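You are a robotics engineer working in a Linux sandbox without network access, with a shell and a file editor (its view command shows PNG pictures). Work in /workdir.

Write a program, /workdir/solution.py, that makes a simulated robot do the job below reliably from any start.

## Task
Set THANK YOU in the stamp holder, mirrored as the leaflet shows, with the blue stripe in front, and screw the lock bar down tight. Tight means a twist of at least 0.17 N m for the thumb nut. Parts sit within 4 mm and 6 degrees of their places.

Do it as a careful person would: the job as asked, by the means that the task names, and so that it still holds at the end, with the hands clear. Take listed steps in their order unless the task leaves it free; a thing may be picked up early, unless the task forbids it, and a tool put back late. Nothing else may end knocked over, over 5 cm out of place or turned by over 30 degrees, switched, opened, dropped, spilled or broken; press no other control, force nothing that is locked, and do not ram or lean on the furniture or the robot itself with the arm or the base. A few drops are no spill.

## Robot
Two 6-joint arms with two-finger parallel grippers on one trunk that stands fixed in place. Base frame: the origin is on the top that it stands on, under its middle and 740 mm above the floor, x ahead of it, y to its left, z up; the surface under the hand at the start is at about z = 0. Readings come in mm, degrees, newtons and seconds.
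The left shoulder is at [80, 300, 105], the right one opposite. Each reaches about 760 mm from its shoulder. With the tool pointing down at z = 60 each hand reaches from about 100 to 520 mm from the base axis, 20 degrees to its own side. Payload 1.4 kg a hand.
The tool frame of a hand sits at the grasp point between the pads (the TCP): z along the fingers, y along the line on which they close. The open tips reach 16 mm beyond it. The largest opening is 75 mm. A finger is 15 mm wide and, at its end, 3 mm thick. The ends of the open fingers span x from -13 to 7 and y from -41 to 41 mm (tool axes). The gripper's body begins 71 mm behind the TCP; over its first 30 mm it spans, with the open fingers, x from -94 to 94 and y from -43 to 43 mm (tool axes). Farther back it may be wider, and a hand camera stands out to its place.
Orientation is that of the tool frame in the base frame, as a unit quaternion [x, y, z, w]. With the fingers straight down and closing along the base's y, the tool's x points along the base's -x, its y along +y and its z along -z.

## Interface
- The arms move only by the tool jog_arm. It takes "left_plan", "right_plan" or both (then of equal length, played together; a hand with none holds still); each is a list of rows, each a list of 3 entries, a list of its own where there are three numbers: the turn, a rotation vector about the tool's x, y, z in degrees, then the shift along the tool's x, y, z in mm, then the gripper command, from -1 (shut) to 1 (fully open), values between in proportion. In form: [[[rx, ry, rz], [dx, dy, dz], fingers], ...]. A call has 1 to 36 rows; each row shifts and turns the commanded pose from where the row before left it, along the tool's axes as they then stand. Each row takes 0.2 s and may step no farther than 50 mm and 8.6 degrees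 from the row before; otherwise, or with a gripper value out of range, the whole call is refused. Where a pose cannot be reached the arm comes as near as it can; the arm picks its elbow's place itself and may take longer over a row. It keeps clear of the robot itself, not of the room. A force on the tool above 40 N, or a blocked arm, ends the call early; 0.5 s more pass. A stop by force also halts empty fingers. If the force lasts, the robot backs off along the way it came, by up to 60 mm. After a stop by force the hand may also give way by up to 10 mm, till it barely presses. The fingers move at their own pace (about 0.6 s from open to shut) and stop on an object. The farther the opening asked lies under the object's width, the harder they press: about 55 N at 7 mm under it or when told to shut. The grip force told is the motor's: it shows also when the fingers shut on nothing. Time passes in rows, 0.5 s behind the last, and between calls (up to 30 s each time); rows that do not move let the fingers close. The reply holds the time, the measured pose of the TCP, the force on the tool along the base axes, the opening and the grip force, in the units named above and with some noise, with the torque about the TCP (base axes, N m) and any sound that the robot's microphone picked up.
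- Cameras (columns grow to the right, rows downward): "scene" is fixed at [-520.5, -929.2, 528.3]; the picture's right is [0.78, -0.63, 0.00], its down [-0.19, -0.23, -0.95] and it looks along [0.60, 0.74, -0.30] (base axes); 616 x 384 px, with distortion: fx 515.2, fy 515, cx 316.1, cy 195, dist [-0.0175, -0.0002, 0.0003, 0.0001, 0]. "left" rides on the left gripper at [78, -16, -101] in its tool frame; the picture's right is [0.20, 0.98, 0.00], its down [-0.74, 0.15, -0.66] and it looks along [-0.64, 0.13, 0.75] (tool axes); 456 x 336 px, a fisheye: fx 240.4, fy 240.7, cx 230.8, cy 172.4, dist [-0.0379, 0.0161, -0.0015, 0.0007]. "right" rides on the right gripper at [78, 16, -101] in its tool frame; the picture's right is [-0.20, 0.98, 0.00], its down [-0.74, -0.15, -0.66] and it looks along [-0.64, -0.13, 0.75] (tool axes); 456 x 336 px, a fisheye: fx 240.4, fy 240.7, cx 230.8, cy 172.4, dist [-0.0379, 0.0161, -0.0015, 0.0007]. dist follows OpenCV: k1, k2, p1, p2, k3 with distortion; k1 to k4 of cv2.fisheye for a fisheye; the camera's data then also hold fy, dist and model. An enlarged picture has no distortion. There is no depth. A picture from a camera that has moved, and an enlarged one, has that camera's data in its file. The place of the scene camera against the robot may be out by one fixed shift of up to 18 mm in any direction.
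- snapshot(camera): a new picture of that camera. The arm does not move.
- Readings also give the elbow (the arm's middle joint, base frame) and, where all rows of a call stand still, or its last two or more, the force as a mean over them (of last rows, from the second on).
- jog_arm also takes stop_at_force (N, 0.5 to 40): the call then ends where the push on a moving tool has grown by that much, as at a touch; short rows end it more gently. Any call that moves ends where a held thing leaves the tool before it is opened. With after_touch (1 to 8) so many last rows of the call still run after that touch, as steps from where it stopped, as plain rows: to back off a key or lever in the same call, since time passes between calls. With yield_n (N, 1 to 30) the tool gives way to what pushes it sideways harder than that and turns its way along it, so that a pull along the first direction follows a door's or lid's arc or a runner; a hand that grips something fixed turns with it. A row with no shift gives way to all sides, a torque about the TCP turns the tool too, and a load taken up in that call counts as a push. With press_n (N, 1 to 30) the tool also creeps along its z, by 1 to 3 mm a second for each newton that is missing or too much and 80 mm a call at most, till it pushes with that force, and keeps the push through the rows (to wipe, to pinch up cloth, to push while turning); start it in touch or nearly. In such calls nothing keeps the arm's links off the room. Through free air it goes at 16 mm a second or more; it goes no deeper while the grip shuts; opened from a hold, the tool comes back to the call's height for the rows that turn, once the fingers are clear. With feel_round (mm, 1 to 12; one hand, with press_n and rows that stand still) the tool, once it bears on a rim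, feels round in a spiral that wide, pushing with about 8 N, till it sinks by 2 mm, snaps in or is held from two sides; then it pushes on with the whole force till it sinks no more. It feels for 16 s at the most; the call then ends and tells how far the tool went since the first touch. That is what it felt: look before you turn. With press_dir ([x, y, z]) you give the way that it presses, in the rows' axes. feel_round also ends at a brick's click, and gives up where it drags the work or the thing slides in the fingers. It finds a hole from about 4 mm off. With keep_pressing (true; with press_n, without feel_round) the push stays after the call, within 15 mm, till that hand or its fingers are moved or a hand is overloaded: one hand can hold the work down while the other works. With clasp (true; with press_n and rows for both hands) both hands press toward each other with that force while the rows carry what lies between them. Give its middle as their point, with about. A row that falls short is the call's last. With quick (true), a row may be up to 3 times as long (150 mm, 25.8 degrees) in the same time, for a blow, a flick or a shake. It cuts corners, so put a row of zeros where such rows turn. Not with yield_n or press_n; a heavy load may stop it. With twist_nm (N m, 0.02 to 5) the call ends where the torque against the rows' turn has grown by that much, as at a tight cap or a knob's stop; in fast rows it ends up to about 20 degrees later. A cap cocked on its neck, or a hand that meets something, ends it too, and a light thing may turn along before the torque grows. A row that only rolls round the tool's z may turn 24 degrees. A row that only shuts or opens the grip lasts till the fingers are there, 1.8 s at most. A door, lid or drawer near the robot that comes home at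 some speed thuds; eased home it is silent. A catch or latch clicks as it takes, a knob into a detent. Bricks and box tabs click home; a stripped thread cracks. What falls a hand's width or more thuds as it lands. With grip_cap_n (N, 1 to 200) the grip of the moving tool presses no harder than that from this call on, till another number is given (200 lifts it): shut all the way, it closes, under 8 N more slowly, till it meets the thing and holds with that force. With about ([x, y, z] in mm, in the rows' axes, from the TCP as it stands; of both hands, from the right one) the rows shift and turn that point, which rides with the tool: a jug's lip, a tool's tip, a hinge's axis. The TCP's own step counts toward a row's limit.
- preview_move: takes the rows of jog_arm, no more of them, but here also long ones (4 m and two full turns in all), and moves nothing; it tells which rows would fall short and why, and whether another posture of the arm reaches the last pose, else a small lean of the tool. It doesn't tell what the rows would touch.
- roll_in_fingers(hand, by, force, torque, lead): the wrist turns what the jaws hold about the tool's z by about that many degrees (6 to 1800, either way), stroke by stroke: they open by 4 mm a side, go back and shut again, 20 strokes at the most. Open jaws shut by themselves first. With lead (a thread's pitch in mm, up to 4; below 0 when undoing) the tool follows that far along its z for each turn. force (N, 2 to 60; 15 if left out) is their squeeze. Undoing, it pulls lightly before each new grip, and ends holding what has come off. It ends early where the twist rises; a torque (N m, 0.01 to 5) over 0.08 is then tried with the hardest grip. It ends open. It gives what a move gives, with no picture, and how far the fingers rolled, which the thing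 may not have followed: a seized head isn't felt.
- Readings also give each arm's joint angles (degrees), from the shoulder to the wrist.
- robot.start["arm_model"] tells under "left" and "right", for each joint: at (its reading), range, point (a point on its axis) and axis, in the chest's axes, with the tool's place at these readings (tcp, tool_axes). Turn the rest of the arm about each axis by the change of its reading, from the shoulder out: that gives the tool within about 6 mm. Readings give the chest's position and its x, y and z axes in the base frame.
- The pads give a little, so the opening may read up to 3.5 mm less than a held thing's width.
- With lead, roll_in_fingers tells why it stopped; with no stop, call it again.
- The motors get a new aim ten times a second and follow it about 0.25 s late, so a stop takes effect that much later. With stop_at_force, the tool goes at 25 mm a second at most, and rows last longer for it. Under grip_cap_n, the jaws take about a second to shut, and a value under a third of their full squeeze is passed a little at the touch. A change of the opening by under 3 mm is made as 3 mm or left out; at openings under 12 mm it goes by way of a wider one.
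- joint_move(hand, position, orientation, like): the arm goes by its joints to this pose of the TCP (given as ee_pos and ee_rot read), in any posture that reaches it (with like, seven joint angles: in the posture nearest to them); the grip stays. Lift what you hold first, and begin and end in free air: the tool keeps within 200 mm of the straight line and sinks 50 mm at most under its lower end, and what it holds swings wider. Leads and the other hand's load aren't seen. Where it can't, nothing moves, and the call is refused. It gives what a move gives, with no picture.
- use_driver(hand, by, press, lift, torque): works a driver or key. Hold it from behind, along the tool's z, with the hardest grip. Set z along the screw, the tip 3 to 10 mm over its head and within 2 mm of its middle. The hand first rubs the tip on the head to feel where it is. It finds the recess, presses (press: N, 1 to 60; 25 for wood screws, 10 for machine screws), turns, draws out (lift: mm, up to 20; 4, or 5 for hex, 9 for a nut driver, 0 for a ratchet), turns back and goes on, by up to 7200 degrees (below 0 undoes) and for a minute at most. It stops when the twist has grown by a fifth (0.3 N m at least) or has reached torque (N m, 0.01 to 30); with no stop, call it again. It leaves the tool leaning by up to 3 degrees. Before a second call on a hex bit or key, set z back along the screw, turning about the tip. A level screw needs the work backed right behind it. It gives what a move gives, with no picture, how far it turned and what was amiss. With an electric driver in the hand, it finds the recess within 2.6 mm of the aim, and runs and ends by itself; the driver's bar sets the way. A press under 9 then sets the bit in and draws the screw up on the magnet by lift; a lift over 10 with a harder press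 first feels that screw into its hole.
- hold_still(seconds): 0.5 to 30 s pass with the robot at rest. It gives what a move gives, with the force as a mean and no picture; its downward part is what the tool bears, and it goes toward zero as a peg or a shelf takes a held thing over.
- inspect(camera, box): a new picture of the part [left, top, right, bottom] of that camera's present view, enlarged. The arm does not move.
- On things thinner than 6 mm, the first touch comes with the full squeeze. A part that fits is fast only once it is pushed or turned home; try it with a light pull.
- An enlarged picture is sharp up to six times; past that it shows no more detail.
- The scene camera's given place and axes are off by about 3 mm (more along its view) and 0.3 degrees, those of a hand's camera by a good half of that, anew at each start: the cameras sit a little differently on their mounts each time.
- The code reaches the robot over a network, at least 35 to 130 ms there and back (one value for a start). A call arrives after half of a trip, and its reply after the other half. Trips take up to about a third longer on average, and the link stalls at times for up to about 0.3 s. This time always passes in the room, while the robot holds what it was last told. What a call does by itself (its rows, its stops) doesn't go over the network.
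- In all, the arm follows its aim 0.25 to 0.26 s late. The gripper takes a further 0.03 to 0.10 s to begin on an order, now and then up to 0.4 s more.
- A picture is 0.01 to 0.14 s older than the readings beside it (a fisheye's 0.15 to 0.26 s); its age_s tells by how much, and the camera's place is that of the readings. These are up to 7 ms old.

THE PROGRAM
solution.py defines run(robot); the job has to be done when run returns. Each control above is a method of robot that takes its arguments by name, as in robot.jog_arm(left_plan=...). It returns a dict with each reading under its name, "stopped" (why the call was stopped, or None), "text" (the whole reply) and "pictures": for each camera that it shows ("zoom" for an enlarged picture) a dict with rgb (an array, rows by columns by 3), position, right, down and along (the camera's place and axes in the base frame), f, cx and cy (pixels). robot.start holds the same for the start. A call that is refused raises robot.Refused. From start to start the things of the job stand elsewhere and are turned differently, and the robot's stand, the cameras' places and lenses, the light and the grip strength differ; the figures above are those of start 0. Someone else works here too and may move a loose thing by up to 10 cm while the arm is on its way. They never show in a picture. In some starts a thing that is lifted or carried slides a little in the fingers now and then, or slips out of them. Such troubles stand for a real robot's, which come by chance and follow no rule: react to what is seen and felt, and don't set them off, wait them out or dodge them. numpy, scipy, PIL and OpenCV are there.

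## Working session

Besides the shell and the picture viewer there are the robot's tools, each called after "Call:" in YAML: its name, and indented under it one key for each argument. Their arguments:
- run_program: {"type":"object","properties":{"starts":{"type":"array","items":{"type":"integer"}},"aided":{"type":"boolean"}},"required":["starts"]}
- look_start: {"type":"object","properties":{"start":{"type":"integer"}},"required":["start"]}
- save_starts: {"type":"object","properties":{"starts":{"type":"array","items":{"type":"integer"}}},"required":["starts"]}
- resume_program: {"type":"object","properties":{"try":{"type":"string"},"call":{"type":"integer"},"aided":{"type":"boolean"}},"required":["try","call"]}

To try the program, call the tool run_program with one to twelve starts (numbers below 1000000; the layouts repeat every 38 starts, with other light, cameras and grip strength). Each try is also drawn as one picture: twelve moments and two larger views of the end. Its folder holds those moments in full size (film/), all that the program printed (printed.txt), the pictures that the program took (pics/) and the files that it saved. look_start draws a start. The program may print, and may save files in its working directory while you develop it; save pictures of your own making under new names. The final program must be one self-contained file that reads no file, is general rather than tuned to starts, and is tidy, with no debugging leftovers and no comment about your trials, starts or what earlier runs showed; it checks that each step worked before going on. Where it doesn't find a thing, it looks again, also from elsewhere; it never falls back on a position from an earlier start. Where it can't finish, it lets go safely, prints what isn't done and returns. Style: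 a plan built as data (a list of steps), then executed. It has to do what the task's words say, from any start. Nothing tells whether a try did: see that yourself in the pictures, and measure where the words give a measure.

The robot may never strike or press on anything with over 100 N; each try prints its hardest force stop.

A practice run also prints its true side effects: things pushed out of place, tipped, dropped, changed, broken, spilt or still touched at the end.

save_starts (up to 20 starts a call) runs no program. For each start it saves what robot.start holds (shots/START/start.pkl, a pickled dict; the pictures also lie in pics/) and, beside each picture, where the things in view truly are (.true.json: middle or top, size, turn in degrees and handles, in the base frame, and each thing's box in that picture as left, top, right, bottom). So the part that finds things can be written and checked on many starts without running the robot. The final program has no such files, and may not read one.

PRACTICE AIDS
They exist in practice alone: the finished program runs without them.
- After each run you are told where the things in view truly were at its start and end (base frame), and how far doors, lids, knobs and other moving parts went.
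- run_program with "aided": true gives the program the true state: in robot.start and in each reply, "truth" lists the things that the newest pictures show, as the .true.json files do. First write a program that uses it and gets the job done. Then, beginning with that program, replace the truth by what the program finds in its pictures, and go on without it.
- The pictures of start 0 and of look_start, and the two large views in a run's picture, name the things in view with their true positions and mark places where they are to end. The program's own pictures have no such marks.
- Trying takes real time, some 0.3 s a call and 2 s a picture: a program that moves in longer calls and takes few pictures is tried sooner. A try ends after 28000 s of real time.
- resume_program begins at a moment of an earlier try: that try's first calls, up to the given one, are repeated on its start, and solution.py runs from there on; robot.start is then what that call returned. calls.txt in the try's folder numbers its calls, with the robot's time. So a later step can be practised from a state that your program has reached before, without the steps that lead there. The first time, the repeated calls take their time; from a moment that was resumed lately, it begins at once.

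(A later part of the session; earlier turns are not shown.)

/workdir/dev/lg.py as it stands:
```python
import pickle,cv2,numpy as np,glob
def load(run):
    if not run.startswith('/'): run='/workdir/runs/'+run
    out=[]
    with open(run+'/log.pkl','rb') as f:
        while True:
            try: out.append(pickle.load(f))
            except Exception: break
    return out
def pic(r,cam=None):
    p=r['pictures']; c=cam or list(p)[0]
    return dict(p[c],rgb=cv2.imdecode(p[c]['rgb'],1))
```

```bash
cd /workdir && cat dev/parts/70_table.py dev/parts/75_plan.py
```

```text
# ------------------------------------------------------ what is on the table

CLEAR = 62.0    # above all the parts of the stamp
LEAFLET_SLOPE = 1.75


class Chart:
    """How high things stand, carved out of the space through which bare table was seen."""
    origin, step, levels = np.array([-150, -900]), 10, np.arange(0, 300, 20)

    def __init__(self, views, low_things):
        x, y, z = np.meshgrid(np.arange(-150, 800, self.step), np.arange(-900, 900, self.step), self.levels, indexing="ij")
        points = np.stack([x, y, z], -1).astype(np.float32)
        free = np.zeros(x.shape, bool)
        for view in views:
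            to_camera = inv(view.camera())
            bare = bare_table(view).astype(np.uint8)
            low = bare.copy()
            for shape, place in low_things:
                view.fill(low, bounds(shape, to_camera @ place, 12))
            local = apply(to_camera, points)
            pixels = view.pixels(local)
            seen = view.shows(pixels) & (local[..., 2] > 40)
            column, row = pixels[seen].round().astype(int).T
            free[seen] |= (bare[row, column] > 0) | (low[row, column] > 0) & (z[seen] > 50)
        self.heights = np.cumprod(~free, 2).sum(2) * 20.0
        # The robot is no part of the chart, and a leaflet, wider than all else, leans back from its foot.
        x, y = x[..., 0], y[..., 0]
        self.heights[(x < 145) & (abs(y) < 480)] = 0
        leaflet = ndimage.binary_opening((self.heights > 0) & (x > 340), np.ones((5, 35)))
        leaflet = ndimage.binary_dilation(leaflet, np.ones((1, 9)), mask=self.heights > 0)
        behind = np.cumsum(np.cumsum(leaflet, 0) > 0, 0) * self.step
        near = ndimage.binary_dilation(behind > 0, np.ones((5, 1)))
        self.heights[near] = np.maximum(behind * LEAFLET_SLOPE, np.minimum(self.heights, 40))[near]
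        self.widened = {margin: ndimage.grey_dilation(self.heights, footprint=cv2.getStructuringElement(
            cv2.MORPH_ELLIPSE, (2 * margin // self.step + 1,) * 2)) for margin in (0, 10, 30)}

    def height(self, points, margin):
        index = np.clip(((points[..., :2] - self.origin) / self.step).round().astype(int), 0, np.array(self.heights.shape) - 1)
        return self.widened[margin][index[..., 0], index[..., 1]]

    def hides(self, eye, point):
        """Whether something tall stands between the eye and a point of the table."""
        ray = np.linspace(np.r_[point, 15], eye, 40)
        return (self.height(ray, 0) > np.maximum(ray[:, 2], CLEAR)).sum() > 1

    def crowding(self, points):
        """How much of a body reaches into, or close to, what stands higher than the parts of the stamp."""
        z = np.maximum(points[:, 2], CLEAR)
        return sum(weight * (self.height(points, margin) > z).sum() for margin, weight in ((0, 1), (10, .6), (30, .15)))


@dataclass(eq=False)
class Thing:
    shape: object
    place: np.ndarray       # of a fitted thing: in the holder's axes
    weight: float = 0.0     # how much it has been seen


class Table:
    """What is known of the things: those that lie loose, and those fitted in the holder."""

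    def __init__(self, calibration):
        self.calibration, self.loose, self.fitted, self.chart = calibration, [], [], None

    def note(self, shape, place, weight):
        """Take in that a thing was seen lying there."""
        if self.on_holder(place):
            return None
        same = [thing for thing in self.loose if thing.shape is shape and apart(thing.place, place) < 22]
        self.loose = [thing for thing in self.loose if thing not in same]
        self.loose.append(Thing(shape, place, weight + sum(thing.weight for thing in same)))
        return self.loose[-1]

    def forget(self, place, but=None):
        self.loose = [thing for thing in self.loose if thing is but or apart(thing.place, place) > 14]

    def on_holder(self, place):
        x, y, _ = apply(inv(self.calibration.holder), place[:3, 3])
        return HOLDER.low[0] < x < HOLDER.high[0] and HOLDER.low[1] < y < HOLDER.high[1]

    def candidates(self, shape):
        """The loose things that may be of this shape, the likeliest first."""
        kinds = [shape] + FALLEN[shape]
        return sorted((thing for thing in self.loose if thing.shape in kinds),
                      key=lambda thing: (thing.shape is not shape, -thing.weight))

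    def fitted_at(self, shape, x):
        return next((thing for thing in self.fitted if thing.shape is shape and abs(thing.place[0, 3] - x) < 35), None)

    def fitted_boxes(self, but=None):
        """All but those at and beside this place in the holder."""
        return [box(thing.shape.low, thing.shape.high, self.calibration.holder @ thing.place, .3)
                for thing in self.fitted if but is None or apart(thing.place, but) > 27]

    def holder_boxes(self):
        return [(self.calibration.holder @ place, low, high) for place, low, high in HOLDER.parts]

    def loose_boxes(self, but=None):
        """All but the thing at this place."""
        return [box(thing.shape.low, thing.shape.high, thing.place) for thing in self.loose
                if but is None or apart(thing.place, but) > 14]

    def obstacles(self, but=None):
        """The loose things, the holder with all that goes into it, and the plates that the arms stand on."""
        holder = self.calibration.holder
        stands = [stand_of(side, self.calibration.error(side)) @ shift(*arm_foot(side)) for side in SIDES.values()]
        return (self.loose_boxes(but) + [box((-40, -116, -9), (40, 116, 52), stand) for stand in stands]
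                + [box(HOLDER.low, HOLDER.high, holder), box((-57, -40, 0), (57, 40, 45), holder),
                   box((-85, -13, 0), (85, 13, 45), holder)])


def clearance(points, boxes):
    """Least distance of any point from the boxes and the table; below zero if one is inside."""
    least, middle = 2 * points[:, 2].min() - 2, points.mean(0)
    for place, low, high in boxes:
        if norm(place[:2, 3] - middle[:2]) < 170 + max(high):
            local = apply(inv(place), points)
            beyond = np.maximum(low - local, local - high)
            least = min(least, (norm(np.maximum(beyond, 0), 1) + np.minimum(beyond.max(1), 0)).min())
    return least
# ---------------------------------------------------------- choosing moves

LEANS = (10, 0, 20, 30, -10, -20)
TIP = 16                        # from the TCP to the fingertips
PAD = shift(1.7, 0, -10)        # from the middle of the pads to the TCP
APPROACH = shift(z=25)          # the fingers come straight down from this far above a grip
BODY = np.array([(x, y, z) for x in np.linspace(-94, 94, 9) for z in (-71, -110, -150)
                 for y in np.linspace(-47, 47, 7 if (abs(x), z) == (94, -71) else 4)])


def hand_points(opening):
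    """Points on the fingers and the body of a hand, in the tool's axes."""
    heights = [16, 9, 2, -10, -30, -50]
    sections = [np.interp(heights, [row[0] for row in FINGER[::-1]], [row[k] for row in FINGER[::-1]]) for k in (1, 2, 3)]
    return np.vstack([BODY, [[x, side * (opening / 2 + y), z] for z, back, front, thick in zip(heights, *sections)
                             for x in np.linspace(back, front, 4) for y in (0, thick) for side in (-1, 1)]])


def body_points(shape):
    counts = np.ceil((np.array(shape.high) - shape.low) / 12).astype(int) + 1
    return np.array(list(itertools.product(*map(np.linspace, shape.low, shape.high, counts))))


def copies(shape, place):
    """The places that look the same as this one."""
    return [place @ flat(0, 0, turn) for turn in range(0, 360, 360 // shape.turns)]


@dataclass(eq=False)
class Grasp:
    arm: Arm
    reach: np.ndarray       # the pose of the open hand, in the thing's axes
    pose: np.ndarray        # and of the shut one, to which the thing aligns itself
    width: float
    effort: float


@dataclass
class Move:
    """Take a thing from source and bring it to target; last tells whether that is its goal."""
    effort: float
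    grasp: Grasp
    source: np.ndarray
    target: np.ndarray
    last: bool = False


class Planner:
    """Chooses the arm and the grip for a thing, and a place to set it down where one grip will not do."""
    DETOUR = 6.0

    def __init__(self, table, arms):
        self.table, self.arms, self.failures = table, arms, []

    def avoid(self, arm, tool, penalty):
        """From now on, poses like this one count as more awkward."""
        self.failures.append((arm, tool, penalty))

    def grasps(self, shape, turns, leans, sways=(0,), offsets=(0,), away=0):
        """Grips on a thing on the table; away is the side of its x on which it will have no neighbour."""
        grasps = []
        for arm, turn, lean, sway, offset in itertools.product(self.arms, turns, leans, sways, offsets):
            overhang = max(.2 * (lean - 10) * away * np.cos(np.radians(turn)), 0)
            height = shape.grip_height + .09 * abs(lean) + .08 * abs(sway)
            pads = flat(away * min(2 + overhang, 5), 0, turn) @ tool_down(offset, 0, height, 0, lean)
            effort = (.025 * abs(lean - shape.lean) + .1 * max(abs(lean) - 25, 0) + .3 * (turn % 180 > 0) + .6 * overhang
                      + .006 * sway ** 2 + .3 * abs(offset))
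            grasps.append(Grasp(arm, pads @ pose(rot_x(sway)) @ PAD, pads @ PAD, 2 * shape.high[1 if turn % 180 == 0 else 0], effort))
        return grasps

    def effort(self, arm, tool, lift, opening, boxes):
        """How awkward it is to have the tool at this pose, coming from where lift would shift it."""
        joints = [arm.joints_for(tool), arm.joints_for(lift @ tool)]
        room = min(map(joint_room, joints))
        if room < 3:
            return np.inf
        gap = min(gap_to_robot(arm.side, q) for q in joints + [2 * joints[1] - joints[0]])
        points = apply(tool, hand_points(opening))
        if gap < -3 or (clear := clearance(points, boxes)) < -1.5 or (crowding := self.table.chart.crowding(points)) > 14:
            return np.inf
        penalties = [penalty if np.trace(tool[:3, :3].T @ bad[:3, :3]) > 2.975 else penalty / 8
                     for other, bad, penalty in self.failures if other is arm and apart(tool, bad) < 40]
        return (.1 * max(10 - room, 0) + .08 * max(55 - joints[0][2], 0) + .015 * max(35 - gap, 0) ** 2 + sum(penalties)
                + .3 * max(5 - clear, 0) ** 2 + crowding)

    def options(self, grasps, places, boxes, taking=False, lift=APPROACH):
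        """For each grasp that can be had: the effort at the easiest of these places, and that place."""
        best = {grasp: min(((self.effort(grasp.arm, place @ (grasp.reach if taking else grasp.pose), lift, grasp.width + 9, boxes),
                             place) for place in places), key=lambda option: option[0]) for grasp in grasps}
        return {grasp: option for grasp, option in best.items() if option[0] < np.inf}

    @staticmethod
    def join(sources, targets, last=False):
        moves = [Move(grasp.effort + sources[grasp][0] + targets[grasp][0], grasp, sources[grasp][1], targets[grasp][1], last)
                 for grasp in sources if grasp in targets]
        return min(moves, key=lambda move: move.effort, default=None)

    @staticmethod
    def easiest(options, count=3):
        """The few easiest grasps of each arm."""
        ranked = sorted(options, key=lambda grasp: options[grasp][0] + grasp.effort)
        return [grasp for side in SIDES.values() for grasp in [g for g in ranked if g.arm.side == side][:count]]

    def is_free(self, shape, place, boxes):
        points = apply(place, body_points(shape))
        return self.table.chart.height(points, 10).max() < 30 and clearance(points + (0, 0, 10), boxes) > 10

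    def free_spots(self, shape, near, boxes, count=8):
        """Bare places to set a thing down, each at every turn, beginning with those near a point."""
        grid = np.array(list(itertools.product(np.arange(160, 480, 25), np.arange(-650, 651, 25))), float)
        ease = np.min([abs(norm(grid - arm_foot(side)[:2], 1) - 340) for side in SIDES.values()], 0)
        taken = []
        for point in grid[np.argsort(norm(grid - near, 1) + 1.5 * ease)]:
            if len(taken) < count and self.table.chart.height(point, 10) < 30 and all(norm(point - other) > 55 for other in taken):
                places = [flat(*point, yaw) for yaw in range(0, 360 // shape.turns, 30)]
                places = [place for place in places if self.is_free(shape, place, boxes)]
                if places:
                    taken.append(point)
                    yield places

    def removals(self, thing, near, boxes):
        """For one free spot after another: the moves that bring a thing there."""
        shape = thing.shape
        grasps = self.grasps(shape, shape.grips, LEANS + (40, -30), shape.sways, (0, -4, 4))
        sources = self.options(grasps, copies(shape, thing.place), self.table.obstacles(thing.place), True)
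        for places in self.free_spots(shape, near, boxes, 12):
            moves = [self.join(sources, self.options(self.easiest(sources), copies(shape, place), boxes)) for place in places]
            yield [move for move in moves if move]

    def next_move(self, thing, targets):
        """The move that takes a thing to one of the targets, or the first of two."""
        if not targets:
            raise Trouble("its goal is out of reach")
        shape, boxes = thing.shape, self.table.obstacles(thing.place)
        best = self.join(self.options(targets, copies(shape, thing.place), boxes, True), targets, True)
        least, floor = best.effort if best else np.inf, min(effort + grasp.effort for grasp, (effort, _) in targets.items())
        spots = self.removals(thing, next(iter(targets.values()))[1][:2, 3], boxes)
        while least > floor + self.DETOUR and (moves := next(spots, None)) is not None:
            for first in moves:
                second = self.join(self.options(self.easiest(targets), copies(shape, first.target), boxes, True), targets)
                if second and first.effort + second.effort + self.DETOUR / 2 < least:
                    best, least = first, first.effort + second.effort + self.DETOUR / 2
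        if best is None:
            raise Trouble("it is out of reach")
        return best

    def fitting(self, thing, goals, lift, away):
        """The next move toward one of these places in the holder."""
        grasps = self.grasps(thing.shape, (0, 180), LEANS, away=away)
        return self.next_move(thing, self.options(grasps, goals, self.table.loose_boxes(thing.place), lift=lift))

    def righting(self, thing):
        """The next move toward tipping a fallen thing over."""
        shape, boxes = thing.shape, self.table.obstacles(thing.place)
        goals = [place @ shape.tipped for places in self.free_spots(shape, thing.place[:2, 3], boxes) for place in places]
        grasps = self.grasps(shape, (0,), np.negative(shape.tipping_leans)) + self.grasps(shape, (180,), shape.tipping_leans)
        return self.next_move(thing, self.options(grasps, goals, boxes) if goals else {})

    def aside(self, thing, room):
        """The move that takes a thing out of a box."""
        spots = self.removals(thing, thing.place[:2, 3], self.table.obstacles(thing.place) + [room])
        moves = list(itertools.chain(*itertools.islice(spots, 3)))
        if not moves:
            raise Trouble(f"{thing.shape.name} is out of reach")
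        return min(moves, key=lambda move: move.effort)

    def spot_for(self, load):
        """A place on the table for what a hand holds."""
        arm, boxes, best = load.arm, self.table.obstacles(), (np.inf, None)
        for places in self.free_spots(load.shape, arm.tool[:2, 3], boxes):
            for place in itertools.chain(*(copies(load.shape, place) for place in places)):
                effort = self.effort(arm, place @ inv(load.held), APPROACH, arm.width + 10, boxes)
                best = min(best, (effort, place), key=lambda option: option[0])
            if best[0] < 1:
                break
        if best[1] is None:
            raise Trouble("no room to set it down")
        return best[1]
```

```bash
cd /workdir && sed -n 1,330p dev/parts/85_job.py
```

```text
# ----------------------------------------------------------------- the job

def folded(swing, glance=0):
    """Joint angles of a raised, drawn-in arm; at glance 1 or -1 its camera looks straight down, inward or outward."""
    return np.array([swing, -5, 90 + 7 * abs(glance), 84, 90 - 35 * glance, 90 * glance], float)


SURVEY = [(-35, -1), (0, -1), (35, -1), (65, -1), (35, 1), (0, 1), (-35, 1), (-65, 1)]
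BACK, FRONT = 1, -1
RUBBING, TIGHT = .14, .38       # torques in N m as read; the wrist's own friction makes up to 0.1 of them


class Job:
    """The skills that the plan's steps are made of."""

    def __init__(self, robot):
        self.robot, self.calibration = robot, Calibration()
        self.arms = [Arm(robot, name, self.calibration) for name in SIDES]
        self.table = Table(self.calibration)
        self.eyes, self.planner = Eyes(self.table), Planner(self.table, self.arms)
        self.arm = None
        self.left_at = None     # where a thing last left the fingers without standing in a known place
        self.surveys, self.leeway = 0, 30
        self.holder_lost, self.holder_sought = False, None      # the latter: with how many things fitted

    @property
    def holder(self):
        return self.calibration.holder

    @property
    def load(self):
        return self.arm and self.arm.load

    # Getting about

    def moving_points(self, arm):
        points = hand_points(arm.width)
        return np.vstack([points, apply(self.load.held, body_points(self.load.shape))]) if self.load else points

    def rise(self, arm):
        """Go straight up till the hand and its load are above the parts of the stamp."""
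        missing = CLEAR - apply(arm.tool, self.moving_points(arm))[:, 2].min()
        if missing > 0:
            arm.follow([arm.joints_near(shift(z=z) @ arm.tool) for z in np.linspace(0, missing, 5)[1:]], .25)

    def travel(self, arm, goal, then=None):
        """Go to these joint angles by the way that keeps best clear of everything.

        If the tool is to go on to the pose then, there has to be room for it there.
        """
        self.use(arm)
        self.rise(arm)
        points = self.moving_points(arm)

        def stops(route, count):
            return [q for a, b in zip([arm.q] + route, route) for q in np.linspace(a, b, count + 1)[1:]]

        def risk(route):
            bodies = [apply(arm.tool_at(q), points) for q in stops(route, 8)]
            return sum(self.table.chart.crowding(p) + max(CLEAR - 8 - p[:, 2].min(), 0) for p in bodies) + .3 * len(route)

        routes = [[goal]]
        for least in ((130,), (170,), (215,), (100, 220), (170, 220)):
            with contextlib.suppress(Trouble):
                start, end = arm.raised(arm.tool, *least), arm.raised(arm.tool_at(goal), *least)
                routes += [[start, end, goal], [start, folded(min(start[0], 45)), folded(min(end[0], 45)), end, goal]]
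        work = [] if then is None else [arm.joints_near(then)]
        arm.find_aim()
        for route in sorted(routes, key=risk):
            path = stops(route, 30 // len(route))
            passed = arm.passable(path + work)
            if passed == len(path + work):
                return arm.follow(route)
            if passed >= len(path):
                break
        self.planner.avoid(arm, arm.tool_at(goal) if then is None else then, 15)
        raise Blocked("the robot itself is in the way")

    def use(self, arm):
        """Only one arm works at a time; the other waits folded."""
        if self.arm not in (arm, None):
            self.travel(self.arm, PARKED)
        self.arm = arm

    # Finding the things

    def unfold(self):
        for arm in self.arms:
            arm.opening = 0
            arm.follow([arm.raised(arm.tool, 170), folded(arm.q[0]), PARKED])

    def survey(self):
        """Look over the whole table from above, from other places each time."""
        self.use(None)
        offset = (0, 17, -12, 8)[self.surveys % 4]
        self.surveys += 1
        views, seen = [], []
        for arm in self.arms:
            arm.opening = 0
            for swing, glance in SURVEY:
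                arm.follow([folded(swing + offset, glance)])
                views.append(self.eyes.scan(arm, seen))
            arm.follow([PARKED])
        if not self.eyes.has_holder:
            raise Trouble("no holder to be seen")
        self.table.loose = []
        for camera, shape, sight in seen:
            self.table.note(shape, standing(camera(), shape, sight), sight.score)
        self.table.chart = Chart(views, [(thing.shape, thing.place) for thing in self.table.loose] + [(HOLDER, self.holder)])

    def viewpoints(self, point):
        """Bring a camera over a point from one side after another, with the nearer arm first; gives the arm each time."""
        for arm in sorted(self.arms, key=lambda arm: norm(point - arm_foot(arm.side)[:2])):
            x, y = point - arm_foot(arm.side)[:2]
            for roll, low in ((0, 120), (-70, 95), (70, 95)) if np.hypot(x, y) < 560 else ():
                with contextlib.suppress(Blocked):
                    places = (arm.joints_near(tool_down(*point, z, np.degrees(np.arctan2(y, x)) + roll)) for z in range(low, 230, 30))
                    goal = next((q for q in places if self.table.chart.crowding(apply(arm.tool_at(q), hand_points(FULL_OPENING))) < 2), None)
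                    if goal is not None:
                        arm.opening = FULL_OPENING
                        self.travel(arm, goal)
                        yield arm

    def cameras(self, point):
        """The working arm as it stands, then the viewpoints."""
        return itertools.chain([self.arm] if self.arm and norm(self.arm.tool[:2, 3] - point) < 100 else [], self.viewpoints(point))

    def calibrate(self):
        """Each arm looks at the holder from three sides, which tells how it differs from its readings."""
        for arm in self.viewpoints(self.holder[:2, 3]):
            self.eyes.see_holder(arm, reach=10)

    def check_holder(self, arm, covers=(), reach=5):
        """Look at the holder; if it does not show from here, it first has to be seen from elsewhere."""
        if not self.eyes.see_holder(arm, covers, reach) and self.holder_sought != len(self.table.fitted):
            self.holder_lost = True
            raise Trouble("the holder is not to be seen")

    def seek_holder(self):
        if not any(self.eyes.see_holder(arm, reach=10) for arm in self.viewpoints(self.holder[:2, 3])):
            self.survey()
        self.holder_lost, self.holder_sought = False, len(self.table.fitted)

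    def search(self, shape, point):
        """Look round a point from one side after another, till one more thing that may be of this shape is known."""
        known = len(self.table.candidates(shape))
        for arm in self.cameras(point):
            self.eyes.look_round(arm, point, shape is BAR)
            if len(self.table.candidates(shape)) > known:
                return

    def locate(self, shape):
        point, self.left_at = self.left_at, None
        if point is not None:
            self.search(shape, point)
        if not self.table.candidates(shape):
            self.survey()
        if not self.table.candidates(shape):
            raise Trouble("it is nowhere to be seen")
        return self.table.candidates(shape)[0]

    # Taking and setting down

    def approach(self, thing, move):
        """Go above a thing and look; tells whether it lies as the move expects."""
        arm, shape = move.grasp.arm, thing.shape
        self.use(arm)
        arm.opening = move.grasp.width + 16
        tool = move.source @ move.grasp.reach
        self.travel(arm, arm.joints_near(shift(z=CLEAR - 5) @ tool), tool)
        self.table.loose.remove(thing)
        seen = self.eyes.look_over(arm, thing.place[:2, 3], 55)
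        found = [other for other in seen if other.shape is shape]
        if (shape in (BAR, BAR_ON_SIDE) + ROUND or thing.weight > 2) and not found and all(apart(other.place, thing.place) > 14 for other in seen) \
                and (place := self.eyes.measure(arm, shape, move.source, 8)) is not None:
            found = [self.table.note(shape, place, 2)]
        for other in found:
            place = min(copies(shape, other.place), key=lambda place: abs(yaw_of(inv(move.source) @ place)))
            if apart(place, move.source) < 15 and abs(yaw_of(inv(move.source) @ place)) < 16:
                move.source = flat(*place[:2, 3], yaw_of(move.source if shape in ROUND else place))
                return True
        if not found:
            self.planner.avoid(arm, tool, 4)
            self.left_at = thing.place[:2, 3]
        return False

    def take(self, shape, move):
        arm, grasp = move.grasp.arm, move.grasp
        gap = clearance(apply(move.source @ grasp.reach, hand_points(grasp.width + 8)), self.table.obstacles(move.source))
        arm.opening = grasp.width + 8 + 2 * np.clip((gap - 2) / 2, 0, 3)
        arm.slide(APPROACH @ move.source @ grasp.reach, speed=.4)
        place = self.eyes.measure(arm, shape, move.source)
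        if place is None:
            raise Trouble("it is not there any more")
        place = flat(*place[:2, 3], yaw_of(move.source if shape in ROUND else place))
        tool = place @ grasp.reach
        if arm.can_jiggle(tool):
            arm.ease(shift(z=-4) @ APPROACH @ tool, shift(z=-5) @ APPROACH @ tool, tool, step=4)
            if abs(arm.tool[2, 3] - tool[2, 3]) < 6:
                arm.settle(place, inv(grasp.reach), np.array([3, 3, 3, 1.5, 1.5, 1.5]), 2)
        else:
            with contextlib.suppress(Interrupted):
                arm.slide(tool, speed=.1)
        if abs(arm.miss(place, inv(grasp.reach))[3:]).max() > 4.5:
            raise Trouble("the fingers did not get round it")
        arm.grip(0, grip_cap_n=200)
        if abs(arm.width + .8 - grasp.width) > (6 if shape in FALLEN_BLOCKS else 3.2):
            raise Trouble("the grip missed it")
        held = inv(arm.tool) @ tool @ inv(grasp.pose)
        held[1, 3] -= apply(held, (0, 0, shape.grip_height))[1]
        self.table.forget(place)
        arm.load = Load(arm, shape, held)

    def pick_up(self, thing, move):
        """Lift a thing as the move says; tells whether that was possible."""
        try:
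            if not self.approach(thing, move):
                return False
            self.take(thing.shape, move)
        except Blocked:
            return False
        except Trouble:
            self.planner.avoid(move.grasp.arm, move.source @ move.grasp.reach, 8)
            raise
        self.rise(self.arm)
        self.load.look()
        return True

    def let_go(self, gap):
        """Open the fingers by this much on each side, and lift the hand."""
        arm = self.arm
        arm.grip(arm.width + 1 + 2 * gap)
        arm.load = None
        if abs(arm.tool[2, 1]) > .6:    # one finger is under the thing
            arm.slide(arm.tool @ shift(z=-15), speed=.2)
        self.rise(arm)

    def set_down(self, place):
        load, arm = self.load, self.arm
        self.travel(arm, arm.joints_near(shift(z=CLEAR) @ place @ inv(load.held)), place @ inv(load.held))
        known = load.look()
        self.eyes.look_over(arm, place[:2, 3], 70)
        if not self.planner.is_free(load.shape, place, self.table.obstacles()):
            raise Trouble("its place on the table is taken")
        arm.follow([arm.joints_near(shift(z=z) @ place @ inv(load.held)) for z in (45, 30, 15)], .3)
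        arm.ease(shift(z=-2) @ place @ inv(load.held), step=4)
        if self.height() > place[2, 3] + 12:
            raise Trouble("it did not reach the table")
        if known and tilt_of(place) < 5:
            self.table.note(load.shape, flat(*load.place[:2, 3], yaw_of(load.place)), 10)
        else:
            self.left_at = place[:2, 3]
        self.let_go(5)

    def fetch(self, shape, goals, lift, away=0):
        """Get a thing into a hand so that it can go to one of the goals in the holder; gives that goal."""
        for _ in range(30):
            thing = self.locate(shape)
            try:
                move = self.planner.righting(thing) if thing.shape is not shape else self.planner.fitting(
                    thing, [self.holder @ goal for goal in goals], self.holder @ lift @ inv(self.holder), away)
            except Trouble:
                self.table.loose.remove(thing)
                self.left_at = thing.place[:2, 3]
                raise
            goal = inv(self.holder) @ move.target
            if self.pick_up(thing, move):
                if move.last and thing.shape is shape:
                    return goal
                self.set_down(move.target)
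        raise Trouble("it cannot be got hold of")

    # Turning the holder

    def best_stroke(self, tool_at, strokes):
        """Choose an arm and one of the strokes: each is its worth and its first and last yaw, in whole tens."""
        best = (0, None)
        for arm in self.arms:
            efforts = {yaw: self.planner.effort(arm, tool_at(yaw), shift(z=15), 34, []) for yaw in range(0, 360, 10)}
            for worth, start, end in strokes:
                worst = max(efforts[yaw % 360] for yaw in range(min(start, end), max(start, end) + 1, 10))
                best = max(best, (worth / (1 + worst / 15), arm, start, end), key=lambda option: option[0])
        if best[1] is None:
            raise Trouble("it is out of reach")
        return best[1:]

    def make_room(self):
        """Take the stamp's parts out of the circle that the holder sweeps; tells whether that is clear now."""
        for _ in range(10):
            near = [thing for thing in self.table.loose if SWEPT_RADIUS > norm(
                apply(thing.place, body_points(thing.shape))[:, :2] - self.holder[:2, 3], 1).min()]
            if not near or any(thing.shape.name in SPARE_LETTERS for thing in near):
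                return not near
            move = self.planner.aside(near[0], box((-SWEPT_RADIUS,) * 3, (SWEPT_RADIUS,) * 3, flat(*self.holder[:2, 3], 0)))
            if self.pick_up(near[0], move):
                self.set_down(move.target)
        return False

    def face_front(self):
        """Turn the holder by its rib till the blue stripe is in front."""
        def round_rib(yaw, lift=0.0):
            return self.holder @ tool_down(0, 0, FLOOR + 7 + lift, yaw) @ PAD

        for _ in range(5):
            missing = wrap(FRONT_YAW - yaw_of(self.holder))
            if abs(missing) < self.leeway:
                return
            if not self.make_room():
                raise Trouble("there is no room to turn it")
            arm, start, end = self.best_stroke(round_rib, [(abs(missing) - abs(wrap(missing - turn)), start, start + turn)
                                                           for start in (0, 180) for turn in range(-220, 221, 10)])
            arm.opening = 2 * POCKET_INNER + 20
            self.travel(arm, arm.joints_near(round_rib(start, CLEAR - FLOOR)))
            self.check_holder(arm)
            arm.ease(round_rib(start, 16), round_rib(start, 15), round_rib(start), step=4)
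            if abs(arm.miss(round_rib(start))[3:]).max() > 4:
                raise Trouble("the fingers did not get round its rib")
            arm.grip(0, grip_cap_n=200)
            if not -4 < arm.width - 2 * POCKET_INNER < 1.5:
                raise Trouble("the grip missed its rib")
            held, self.leeway = inv(arm.tool) @ self.holder, 12
            try:
                arm.follow([arm.joints_for(round_rib(yaw)) for yaw in np.linspace(start, end, 40)[1:]], .4)
            finally:
                self.calibration.reset_holder(arm.tool @ held)
            self.let_go(7)
            self.check_holder(arm, reach=10)
        raise Trouble("it does not turn")

    # Fitting the parts
```

```bash
cd /workdir && sed -n 331,600p dev/parts/85_job.py; cat dev/parts/90_run.py
```

```text
    def carrying(self, goal):
        """The pose of the tool that has the load at this place in the holder."""
        return self.holder @ goal @ inv(self.load.held)

    def height(self):
        return self.load.place[2, 3]

    def aim(self):
        """Look at the load and at the holder under it."""
        load = self.load
        known = load.look()
        slid = to_vector(inv(load.taken) @ load.held)
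        slid[3:] += np.cross(np.radians(slid[:3]), (0, 0, load.shape.grip_height))
        if not known or norm(slid[:3]) > 14 or norm(slid[3:]) > 6:
            raise Trouble("it has shifted in the fingers")
        self.check_holder(load.arm, [box(load.shape.low, load.shape.high, load.place)])

    def row_of(self, row):
        return [thing for thing in self.table.fitted if thing.place[1, 3] * row > 0]

    def confirm(self, blocks):
        """Look from one place after another till these blocks were seen to sit in their pockets; gives those that do not."""
        for arm in self.cameras(self.holder[:2, 3]):
            self.eyes.see_holder(arm)
            seen = self.eyes.see_blocks(arm, blocks)
            blocks = [block for block in blocks if block not in seen]
            if not blocks:
                break
        return blocks

    def insert(self, shape, row, x):
        """Stand a block in a pocket: down beside its neighbour onto the rib, out to the wall, then down and home."""
        middle = row * POCKET_MIDDLE
        neighbour = min(self.row_of(row), key=lambda other: abs(other.place[0, 3] - x), default=None)
        away = np.sign(x - neighbour.place[0, 3]) if neighbour else -1
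        high = away * max(away * x, away * neighbour.place[0, 3] + 24) if neighbour else min(x, LAST_LANE)
        low = np.clip(high, -LAST_LANE, LAST_LANE)
        self.fetch(shape, [shift(x, middle, FLOOR)], shift(high - x, -2.5 * row, 43), away)
        arm = self.arm

        def at(along, outward, z):
            return self.carrying(shift(along, middle + row * outward, z))

        self.travel(arm, arm.joints_near(at(high, -2.5, CLEAR)))
        for _ in range(3):
            self.aim()
            arm.ease(at(high, -2.5, 51), step=4, fading=3)
            self.aim()
            arm.ease(at(high, -2.5, 48), at(high, -2.5, 27), fading=2)
            if self.height() < 33:
                arm.ease(at(low, -2.5, 26), at(low, -2.5, 25), at(low, -2.5, 16), at(low, 3, 16), at(low, 3, 9), at(x + 1.5, 1.5, 9))
            for along, outward in ((0, 5), (1.5, 7), (-1.5, 7)):
                if FLOOR + 2 < self.height() < WALL_TOP - 2:
                    arm.ease(at(low + along, outward, self.height()), at(low + along, outward - 1, 9), at(x + 1.5, 1.5, 9))
            if self.height() < FLOOR + 3:
                self.table.fitted.append(Thing(shape, shift((inv(self.holder) @ self.load.place)[0, 3], middle, FLOOR)))
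                return self.let_go(6.5)
            arm.ease(at(low, -1, 30), at(high, -1, 55), step=4, fading=2)
        raise Trouble("it does not go in")

    def set_block(self, name, row, x):
        if not self.table.fitted_at(BLOCKS[name], x):
            self.insert(BLOCKS[name], row, x)
        block = self.table.fitted[-1]
        if self.confirm([block]):
            self.table.fitted.remove(block)
            raise Trouble("it does not sit in its pocket")

    def check_rows(self):
        for row in (FRONT, BACK):
            amiss = self.confirm(self.row_of(row))
            if amiss:
                raise Trouble(" and ".join(block.shape.name for block in amiss) + " not seen in place")

    def rub(self, tool_at, has_sunk):
        """Move the tool round in ever wider rings till what it presses on has sunk."""
        for radius in (1.5, 3, 4.5):
            if not has_sunk():
                self.arm.ease(*[tool_at(*rot_z(angle)[:2, 0] * radius) for angle in range(0, 361, 45)], step=1.6, fading=2)

    def thread_on(self, goal, tolerance, sight):
        """Bring the hole or holes of the load over the studs, and feel them onto them; sight takes the aim."""
        arm, load = self.arm, self.load

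        def over(height, x=0.0, y=0.0):
            return shift(x, y, STUD_TOP + height - goal[2, 3]) @ goal

        def has_sunk():
            return self.height() < STUD_TOP - 3.3

        self.travel(arm, arm.joints_near(self.carrying(over(CLEAR - STUD_TOP))))
        for _ in range(4):
            sight()
            arm.ease(self.carrying(over(8)), self.carrying(over(7)), self.carrying(over(3)), step=4)
            arm.settle(self.holder @ over(3), load.held, tolerance, 2)
            arm.ease(self.carrying(over(-6)), step=1.5, fading=3)
            self.rub(lambda x, y: self.carrying(over(-6, x, y)), has_sunk)
            arm.ease(self.carrying(over(-10)), step=2, fading=4)
            if has_sunk():
                load.look()
                foot = apply(inv(self.holder @ goal) @ load.place, corners(load.shape.low, load.shape.high)[::2])
                if foot[:, 2].max() + goal[2, 3] < STUD_TOP - 1 and norm(foot.mean(0)[:2]) < 4.5:
                    return
            arm.ease(shift(z=STUD_TOP + 6 - self.height()) @ arm.tool, self.carrying(over(20)), step=3, fading=1)
        raise Trouble("it does not go on")

    def set_bar(self):
        if not self.table.fitted_at(BAR, 0):
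            goal = self.fetch(BAR, [shift(z=STUD_TOP - 6)], shift(z=26))
            self.thread_on(goal, np.array([2, 1, .35, 1, 1, 1.5]), self.aim)
            self.table.fitted.append(Thing(BAR, shift(z=RIB_TOP)))
            self.let_go(2)

    def come_over_rib(self, x, opening):
        """Bring the fingers over this point of the rib, closing across it; gives the arm, and its pose for a height of the tips."""
        def tool_at(yaw, tips=RIB_TOP + 6):
            return self.holder @ tool_down(x, 0, tips + TIP, yaw)

        arm, yaw, _ = self.best_stroke(tool_at, [(1, yaw, yaw) for yaw in (0, 180)])
        arm.opening = opening
        self.travel(arm, arm.joints_near(tool_at(yaw, CLEAR)))
        self.check_holder(arm)
        return arm, functools.partial(tool_at, yaw)

    def bar_is_down(self):
        """Feel with the shut fingers whether the bar lies on the rib."""
        top = RIB_TOP + BAR.high[2]
        arm, tips_at = self.come_over_rib(0, 0)
        arm.ease(tips_at(52), tips_at(51), tips_at(top - 8), step=4, fading=4)
        height = arm.tool[2, 3] - TIP
        arm.ease(tips_at(54), step=6, fading=1)
        return height < top + 2.3

    def work_down(self, x):
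        """Take the bar by one end and rub it down its stud."""
        arm, tips_at = self.come_over_rib(x, 2 * BAR.high[1] + 14)
        arm.ease(tips_at(47), tips_at(46), tips_at(WALL_TOP + 2), step=4)
        if abs(arm.miss(tips_at(WALL_TOP + 2))[3:]).max() > 4:
            raise Trouble("the fingers did not get round it")
        arm.grip(0, grip_cap_n=200)
        start = arm.tool[2, 3]
        self.rub(lambda dx, dy: shift(dx, dy) @ tips_at(RIB_TOP + 1), lambda: arm.tool[2, 3] < start - 3)
        self.let_go(5)

    def seat_bar(self):
        """The bar may hang on a stud's step or a wall's edge; then work its ends down in turn."""
        for x in (STUD_X + 3, -STUD_X - 3):
            if self.bar_is_down():
                return
            self.work_down(x)
        if not self.bar_is_down():
            raise Trouble("it does not go down")

    def set_nut(self, x):
        place = shift(x, 0, THREAD_TOP)

        def sight():
            self.arm.follow([self.arm.joints_near(self.carrying(shift(z=CLEAR - THREAD_TOP) @ goal) @ shift(x=-9))])
            self.aim()
            self.eyes.see_part(self.arm, STUD, shift(x, 0, STUD_TOP), [box(NUT.low, NUT.high, self.load.place)])

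        if not self.table.fitted_at(NUT, x):
            goal = self.fetch(NUT, [place @ flat(0, 0, yaw) for yaw in (0, -25, 25)], shift(z=26))
            self.thread_on(goal, np.array([2, 2, 8, .7, .7, 1.2]), sight)
            self.table.fitted.append(Thing(NUT, place))
            self.let_go(5)
        if not any(self.eyes.see_part(arm, NUT, place) for arm in self.cameras(apply(self.holder, (x, 0, 0))[:2])):
            self.table.fitted.pop()
            raise Trouble("it does not sit on its stud")

    # Screwing down

    def round_stud(self, nut, yaw, lift=0.0):
        """The pose of the tool that has the pads round a nut; yaw counts from the holder's rib."""
        return self.holder @ nut.place @ tool_down(0, 0, NUT.grip_height + lift, yaw) @ PAD

    def twist(self, arm, nut, start, end):
        """Turn a nut clockwise from one yaw of the hand to another; gives the torque that the hand then bears."""
        yaws = np.linspace(start, end, int((start - end) / 8) + 2)
        arm.drag([arm.joints_for(self.round_stud(nut, yaw)) for yaw in yaws[1:]])
        nut.place[2, 3] = max(nut.place[2, 3] - (start - end) / 360 * PITCH, NUT_SEAT)
        return arm.reply[arm.name + "_ft_torque"][2]

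    def regrip(self, arm, nut, yaw, look):
        """Open the fingers, lift them clear, turn the hand back to yaw and take hold of the nut again."""
        if arm is not self.arm or apart(arm.tool, self.round_stud(nut, yaw)) > 12 or arm.opening > 0:
            arm.opening = 2 * NUT.radius + 8
            self.travel(arm, arm.joints_near(self.round_stud(nut, yaw, 30)))
            self.eyes.see_holder(arm)
            look = True
        else:
            arm.grip(2 * NUT.radius + 8)
            now = yaw + wrap(yaw_of(arm.tool @ inv(self.round_stud(nut, yaw))) + 135) - 135
            arm.follow([arm.joints_near(self.round_stud(nut, now, 15))], .4)
            arm.follow([arm.joints_near(self.round_stud(nut, turn, 15)) for turn in np.linspace(now, yaw, 8)], 1)
        if look and not self.eyes.see_part(arm, NUT, nut.place):
            self.check_holder(arm)
        arm.ease(self.round_stud(nut, yaw, 11), self.round_stud(nut, yaw, 10), self.round_stud(nut, yaw), step=4, fading=5)
        if abs(arm.miss(self.round_stud(nut, yaw))[3:]).max() > 4:
            raise Trouble("the fingers did not get round the nut")
        arm.grip(0, grip_cap_n=200)
        if not -4 < arm.width - 2 * NUT.radius < 1.5:
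            raise Trouble("the grip missed the nut")

    def tighten(self, x):
        """Screw a nut down stroke by stroke, till two grips in a row have met the torque."""
        nut = self.table.fitted_at(NUT, x)

        def aslant(yaw):
            return max(abs(wrap(yaw, 180)) - 25, 0)

        arm, start, end = self.best_stroke(functools.partial(self.round_stud, nut), [
            (span - 1.5 * (aslant(start) + aslant(start - span)), start, start - span)
            for start in range(0, 360, 10) for span in range(60, 240, 10)])
        was_tight = False
        for stroke in range(int(12 * 360 / (start - end))):
            self.regrip(arm, nut, start, stroke % 2 == 0)
            yaw, torque = start, RUBBING if was_tight else 0
            while yaw > end and torque < TIGHT:
                step = 7 if torque >= RUBBING else 24 if nut.place[2, 3] < NUT_SEAT + 2 else 80
                torque = self.twist(arm, nut, yaw, max(yaw - step, end))
                yaw -= step
            if torque >= TIGHT and was_tight and start - yaw < 90:
                return self.let_go(4)
            was_tight = torque >= TIGHT
        raise Trouble("it does not get tight")

    # Ending well

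    def recover(self):
        """Get the working hand free and clear, setting down what it holds."""
        arm = self.arm
        if arm is None:
            return
        arm.read(self.robot.hold_still(seconds=.5))
        if self.load and not self.load.is_there():
            self.left_at, arm.load = self.load.place[:2, 3], None
        if self.load:
            self.planner.avoid(arm, arm.tool, 1.5)
            self.set_down(self.planner.spot_for(self.load))
        elif arm.opening == 0:
            self.let_go(4)
        self.rise(arm)
        if self.holder_lost:
            self.seek_holder()

    def finish(self):
        self.holder_lost = False
        self.recover()
        self.use(None)
# ---------------------------------------------------------------- the plan

PLAN = [
    ("raise the arms", Job.unfold),
    ("find the parts", Job.survey),
    ("measure the arms against the holder", Job.calibrate),
    ("turn the blue stripe to the front", Job.face_front),
    ("set T", Job.set_block, "T", BACK, 41.1),
    ("set H", Job.set_block, "H", BACK, 21.1),
    ("set A", Job.set_block, "A", BACK, 1.1),
    ("set N", Job.set_block, "N", BACK, -18.9),
    ("set K", Job.set_block, "K", BACK, -38.9),
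    ("set Y", Job.set_block, "Y", FRONT, 16.0),
    ("set O", Job.set_block, "O", FRONT, -4.0),
    ("set U", Job.set_block, "U", FRONT, -24.0),
    ("set the right heart", Job.set_block, "heart", FRONT, 41.1),
    ("set the left heart", Job.set_block, "heart", FRONT, -38.9),
    ("check both rows", Job.check_rows),
    ("put the lock bar on", Job.set_bar),
    ("get the lock bar down onto the rib", Job.seat_bar),
    ("put the right nut on", Job.set_nut, STUD_X),
    ("put the left nut on", Job.set_nut, -STUD_X),
    ("tighten the right nut", Job.tighten, STUD_X),
    ("tighten the left nut", Job.tighten, -STUD_X),
    ("take the hands away", Job.finish),
]
DISPENSABLE = (Job.face_front, Job.check_rows, Job.seat_bar)     # the rest is still worth doing without these
ATTEMPTS = 6


def carry_out(job, title, skill, *arguments):
    """Try a step till it works; tells whether it did."""
    for _ in range(ATTEMPTS):
        try:
            skill(job, *arguments)
            return True
        except (Trouble, job.robot.Refused) as trouble:
            print(f"{title}: {trouble}")
        for _ in range(ATTEMPTS):
            with contextlib.suppress(Trouble, job.robot.Refused):
                job.recover()
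                break
    return False


def run(robot):
    job, undone = Job(robot), []
    for title, skill, *arguments in PLAN:
        stuck = any(other not in DISPENSABLE for _, other in undone)
        if stuck and skill is not Job.finish or not carry_out(job, title, skill, *arguments):
            undone.append((title, skill))
    print("Not done: " + "; ".join(title for title, _ in undone) if undone else "THANK YOU is set and the lock bar is tight.")
```

```bash
cd /workdir && cat dev/parts/80_look.py; python dev/chartv.py 039_start14
```

```text
# ----------------------------------------------------------------- looking

def in_camera(view, boxes):
    to_camera = inv(view.camera())
    return [(to_camera @ place, low, high) for place, low, high in boxes]


def square(centre, half):
    return corners((*(centre - half), 0), (*(centre + half), Block.relief))


class Load:
    """A thing in the fingers; its pose is kept against the hand's camera."""

    def __init__(self, arm, shape, held):
        self.arm, self.shape, self.taken, self.width = arm, shape, held, arm.width
        self.local = inv(arm.camera_on_tool) @ held
        self.cov = np.diag(np.array([.35, .7, .5, .8, 1.2, .9]) ** 2)

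    @property
    def held(self):
        return self.arm.camera_on_tool @ self.local

    @property
    def place(self):
        return self.arm.tool @ self.held

    def is_there(self):
        return self.arm.width > self.width - 6

    def look(self):
        """Measure how it sits in the fingers; tells whether it could be made out."""
        arm, shape = self.arm, self.shape
        if not self.is_there():
            raise Trouble("it slipped out")
        view = arm.zoom(bounds(shape, self.place, 10))
        view.hand = view.hand_mask(0, -3)
        fingers = [box((-20, side * (arm.width / 2 - .4), -30), (8, side * (arm.width / 2 + 9), 16.5), view.tool)
                   for side in (-1, 1)]
        across = abs(self.held[1, :3])
        spread = np.r_[1.5 + 2.5 * across, 3 - across]
        sight = fit_shape(view, shape, self.local, 1.5, .4 * spread, fingers)
        for reach in (4, 10):
            shifted = fit_shape(view, shape, self.local, reach, spread * reach / 4, fingers, starts=reach)
            sight = shifted if shifted.score > sight.score + .05 else sight
            if sight.score > .42:
                break
        if sight.score < .3:
            return False
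        change = to_vector(inv(self.local) @ sight.pose)
        if change @ np.linalg.solve(self.cov + sight.cov, change) > 20:
            self.cov += np.diag(np.r_[.3 + 6 * across, 4 - 3.7 * across] ** 2)
        gain = self.cov @ np.linalg.inv(self.cov + sight.cov)
        self.local = self.local @ from_vector(gain @ change)
        self.cov += np.diag(np.r_[.05 + .15 * across, .1 - .05 * across] ** 2) - gain @ self.cov
        return True


class Eyes:
    """Looks through the hands' cameras, and keeps the table and the calibration up to date."""

    def __init__(self, table):
        self.table, self.calibration, self.has_holder = table, table.calibration, False

    def find_holder(self, arm, view, centre, half):
        """Look for the holder by its stripe."""
        guesses = holder_guesses(view, centre, half)
        for pair in zip(guesses[::2], guesses[1::2]):
            close = arm.zoom(np.vstack([bounds(HOLDER, guess, 10) for guess in pair]))
            if close is None:
                continue
            to_camera = inv(close.camera())
            sights = [fit_shape(close, HOLDER, to_camera @ guess, 12, (4, 4, 4, 10, 10, 20),
                                [box(t.shape.low, t.shape.high, to_camera @ guess @ t.place) for t in self.table.fitted], 3)
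                      for guess in pair]
            sight = max(sights, key=lambda s: s.score)
            if sight.score < .42 or sight.shown < .3:
                continue
            if self.has_holder and self.calibration.observe(close, sight, 6, ITSELF) is not None:
                return True
            before = self.calibration.mean.copy(), self.calibration.cov.copy()
            self.calibration.reset_holder(close.camera() @ sight.pose)
            if self.calibration.observe(close, sight, 6, ITSELF) is not None:
                self.has_holder = True
                return True
            self.calibration.mean, self.calibration.cov = before
        return False

    def see_holder(self, arm, covers=(), reach=5):
        """Measure the hand's place against the holder; tells whether that could be made out."""
        holder = self.calibration.holder
        view = arm.zoom(bounds(HOLDER, holder, 12))
        if view is not None:
            covers = in_camera(view, list(covers) + self.table.fitted_boxes() + self.table.loose_boxes())
            sight = fit_shape(view, HOLDER, inv(view.camera()) @ holder, reach, (1, 1, 1, 6, 6, 6), covers, starts=2)
            sight.cov /= max(sight.shown, .1) ** 2
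            if sight.score > .3 and self.calibration.observe(view, sight, 5, ITSELF) is not None:
                return True
            self.calibration.loosen_holder(2, 1)
            if sight.score > .5 and sight.shown > .6:
                self.calibration.loosen_arm(arm.side)
            if sight.score > .42 and self.calibration.observe(view, sight, 6, ITSELF) is not None:
                return True
        return self.find_holder(arm, arm.snapshot(), holder[:2, 3], 220)

    def see_part(self, arm, shape, part, covers=()):
        """Measure the hand's place against a stud or a nut with this pose in the holder; tells whether it is there."""
        place = self.calibration.holder @ part
        view = arm.zoom(bounds(shape, place, 9))
        if view is None:
            return False
        sight = fit_shape(view, shape, inv(view.camera()) @ place, 4, (.3, .3, .3, 2, 2, 2), in_camera(view, covers), starts=3)
        if sight.score < .55 or sight.shown < .8:
            return False
        self.calibration.loosen_holder(.7, 0)
        return self.calibration.observe(view, sight, 5, part) is not None

    def see_blocks(self, arm, blocks):
        """Measure how far along its row each of these fitted blocks stands; gives those seen to sit properly."""
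        holder, seated = self.calibration.holder, []
        view = arm.zoom(np.vstack([bounds(block.shape, holder @ block.place, 14) for block in blocks]))
        for block in blocks if view else ():
            hiding = self.table.holder_boxes() + self.table.fitted_boxes(block.place)
            for x in block.place[0, 3] + np.array([0, 6, -6, 12, -12]):
                guess = shift(np.clip(x, 10 - POCKET_END, POCKET_END - 10), block.place[1, 3], FLOOR)
                beside = [box(block.shape.low, block.shape.high, holder @ guess @ shift(20.5 * side), .3)
                          for side in {np.sign(other.place[0, 3] - block.place[0, 3]) for other in self.table.fitted
                                       if other is not block and apart(other.place, block.place) < 27}]
                sight = fit_shape(view, block.shape, inv(view.camera()) @ holder @ guess, 4, (2, 2, 3, 3, 2, 3),
                                  in_camera(view, hiding + beside), 3)
                off = to_vector(inv(holder @ guess) @ standing(view.camera(), block.shape, sight, FLOOR))
                likeness, shape, turn = read_glyph(view, sight.pose)
                if likeness > .7 and shape is block.shape and turn % (360 / shape.turns) == 0 \
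                        and abs(off[4]) < 2.4 and abs(off[2]) < 5:
                    block.place = guess @ shift(off[3])
                    seated.append(block)
                    break
        return seated

    def see_bars(self, arm, view, centre, half):
        """View and sight of the bar, wherever a dark strip turns out to be it."""
        for guess in bar_guesses(view, centre, half):
            close = arm.zoom(bounds(BAR, guess, 20))
            if close is not None:
                sight, shape = max(((fit_shape(close, shape, inv(close.camera()) @ guess, 10, (2, 2, 4, 6, 6, 6), starts=2), shape)
                                    for shape in [BAR] + FALLEN[BAR] * bool(self.table.chart)), key=lambda fit: fit[0].score)
                if sight.score > .42 and sight.shown > .5:
                    yield close, shape, sight

    def known_in(self, view, loose=True):
        """Shape and pose, in a camera's axes, of the known things."""
        to_camera = inv(view.camera())
        return ([(thing.shape, to_camera @ self.calibration.holder @ thing.place) for thing in self.table.fitted]
                + [(thing.shape, to_camera @ thing.place) for thing in self.table.loose if loose])

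    def see_small_things(self, arm, centre, half):
        """View, shape and sight of the blocks and nuts in a square of the table, as far as they show well."""
        view = arm.zoom(square(centre, half))
        if view is None:
            return []
        if arm.load:
            view.fill(view.hand, bounds(arm.load.shape, arm.load.local, 3))
        found, chart, camera = blocks_in(view, centre, half + 20), self.table.chart, view.camera()
        for finder in (any_nuts_in, fallen_blocks_in) if chart else ():
            found += finder(view, centre, half + 20, [(shape, sight.pose) for shape, sight in found] + self.known_in(view, False))
        if not chart:
            found += nuts_in(view, centre, half + 20)
        return [(view, shape, sight) for shape, sight in found
                if view.f > sight.pose[2, 3] and camera[2, 3] > .53 * norm(sight.pose[:3, 3])
                and not (chart and chart.hides(camera[:3, 3], (camera @ sight.pose)[:2, 3]))]

    def measure(self, arm, shape, place, reach=5):
        """The exact place of a thing that lies about there, or None."""
        view = arm.zoom(bounds(shape, place, 2 * reach))
        if view is None:
            return None
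        covers = in_camera(view, self.table.loose_boxes(place) + self.table.holder_boxes())
        sight = fit_shape(view, shape, inv(view.camera()) @ place, reach, (2, 2, 4, 5, 5, 5), covers, starts=3)
        return self.calibration.observe(view, sight, 7) if sight.score > .4 else None

    def take_in(self, found):
        """Note what a close look has shown, in place of what was thought to lie there; gives those things."""
        things = []
        for view, shape, sight in found:
            if not self.table.on_holder(standing(view.camera(), shape, sight)) and self.calibration.observe(view, sight, 7) is not None:
                things.append(self.table.note(shape, standing(view.camera(), shape, sight), 2 + sight.score))
                self.table.forget(things[-1].place, but=things[-1])
        return things

    def look_over(self, arm, centre, half):
        return self.take_in(self.see_small_things(arm, centre, half))

    def look_round(self, arm, point, for_bar):
        """Look closely at whatever shows near a point that no known thing accounts for."""
        view = arm.snapshot()
        if for_bar:
            return self.take_in(list(self.see_bars(arm, view, point, 260)))
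        spots = [spot for spot in spots_in(view, 300, self.known_in(view))
                 if not self.table.chart.hides(view.camera()[:3, 3], spot) and not self.table.on_holder(shift(*spot))]
        for spot in sorted(spots, key=lambda spot: norm(spot - point))[:5]:
            self.look_over(arm, spot, 45)

    def scan(self, arm, seen):
        """Search all that a raised camera shows; adds the camera, shape and sight of what it finds to seen."""
        view = arm.snapshot()
        below = view.camera()[:2, 3]
        self.find_holder(arm, view, below, 400)
        known = [standing(camera(), shape, sight)[:2, 3] for camera, shape, sight in seen]
        spots = [spot for spot in spots_in(view, 360) if sum(norm(spot - place) < 25 for place in known) < 2]
        found = list(self.see_bars(arm, view, below, 420))
        for _ in range(5):
            if spots:
                group = np.array([spot for spot in spots if abs(spot - spots[0]).max() < 120])
                centre = (group.min(0) + group.max(0)) / 2
                found += self.see_small_things(arm, centre, 125)
                spots = [spot for spot in spots[1:] if abs(spot - centre).max() > 100]
        for close, shape, sight in found:
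            if not self.table.on_holder(standing(close.camera(), shape, sight)) and \
                    self.calibration.observe(close, sight, 7) is not None:
                seen.append((close.camera, shape, sight))
        return view
```

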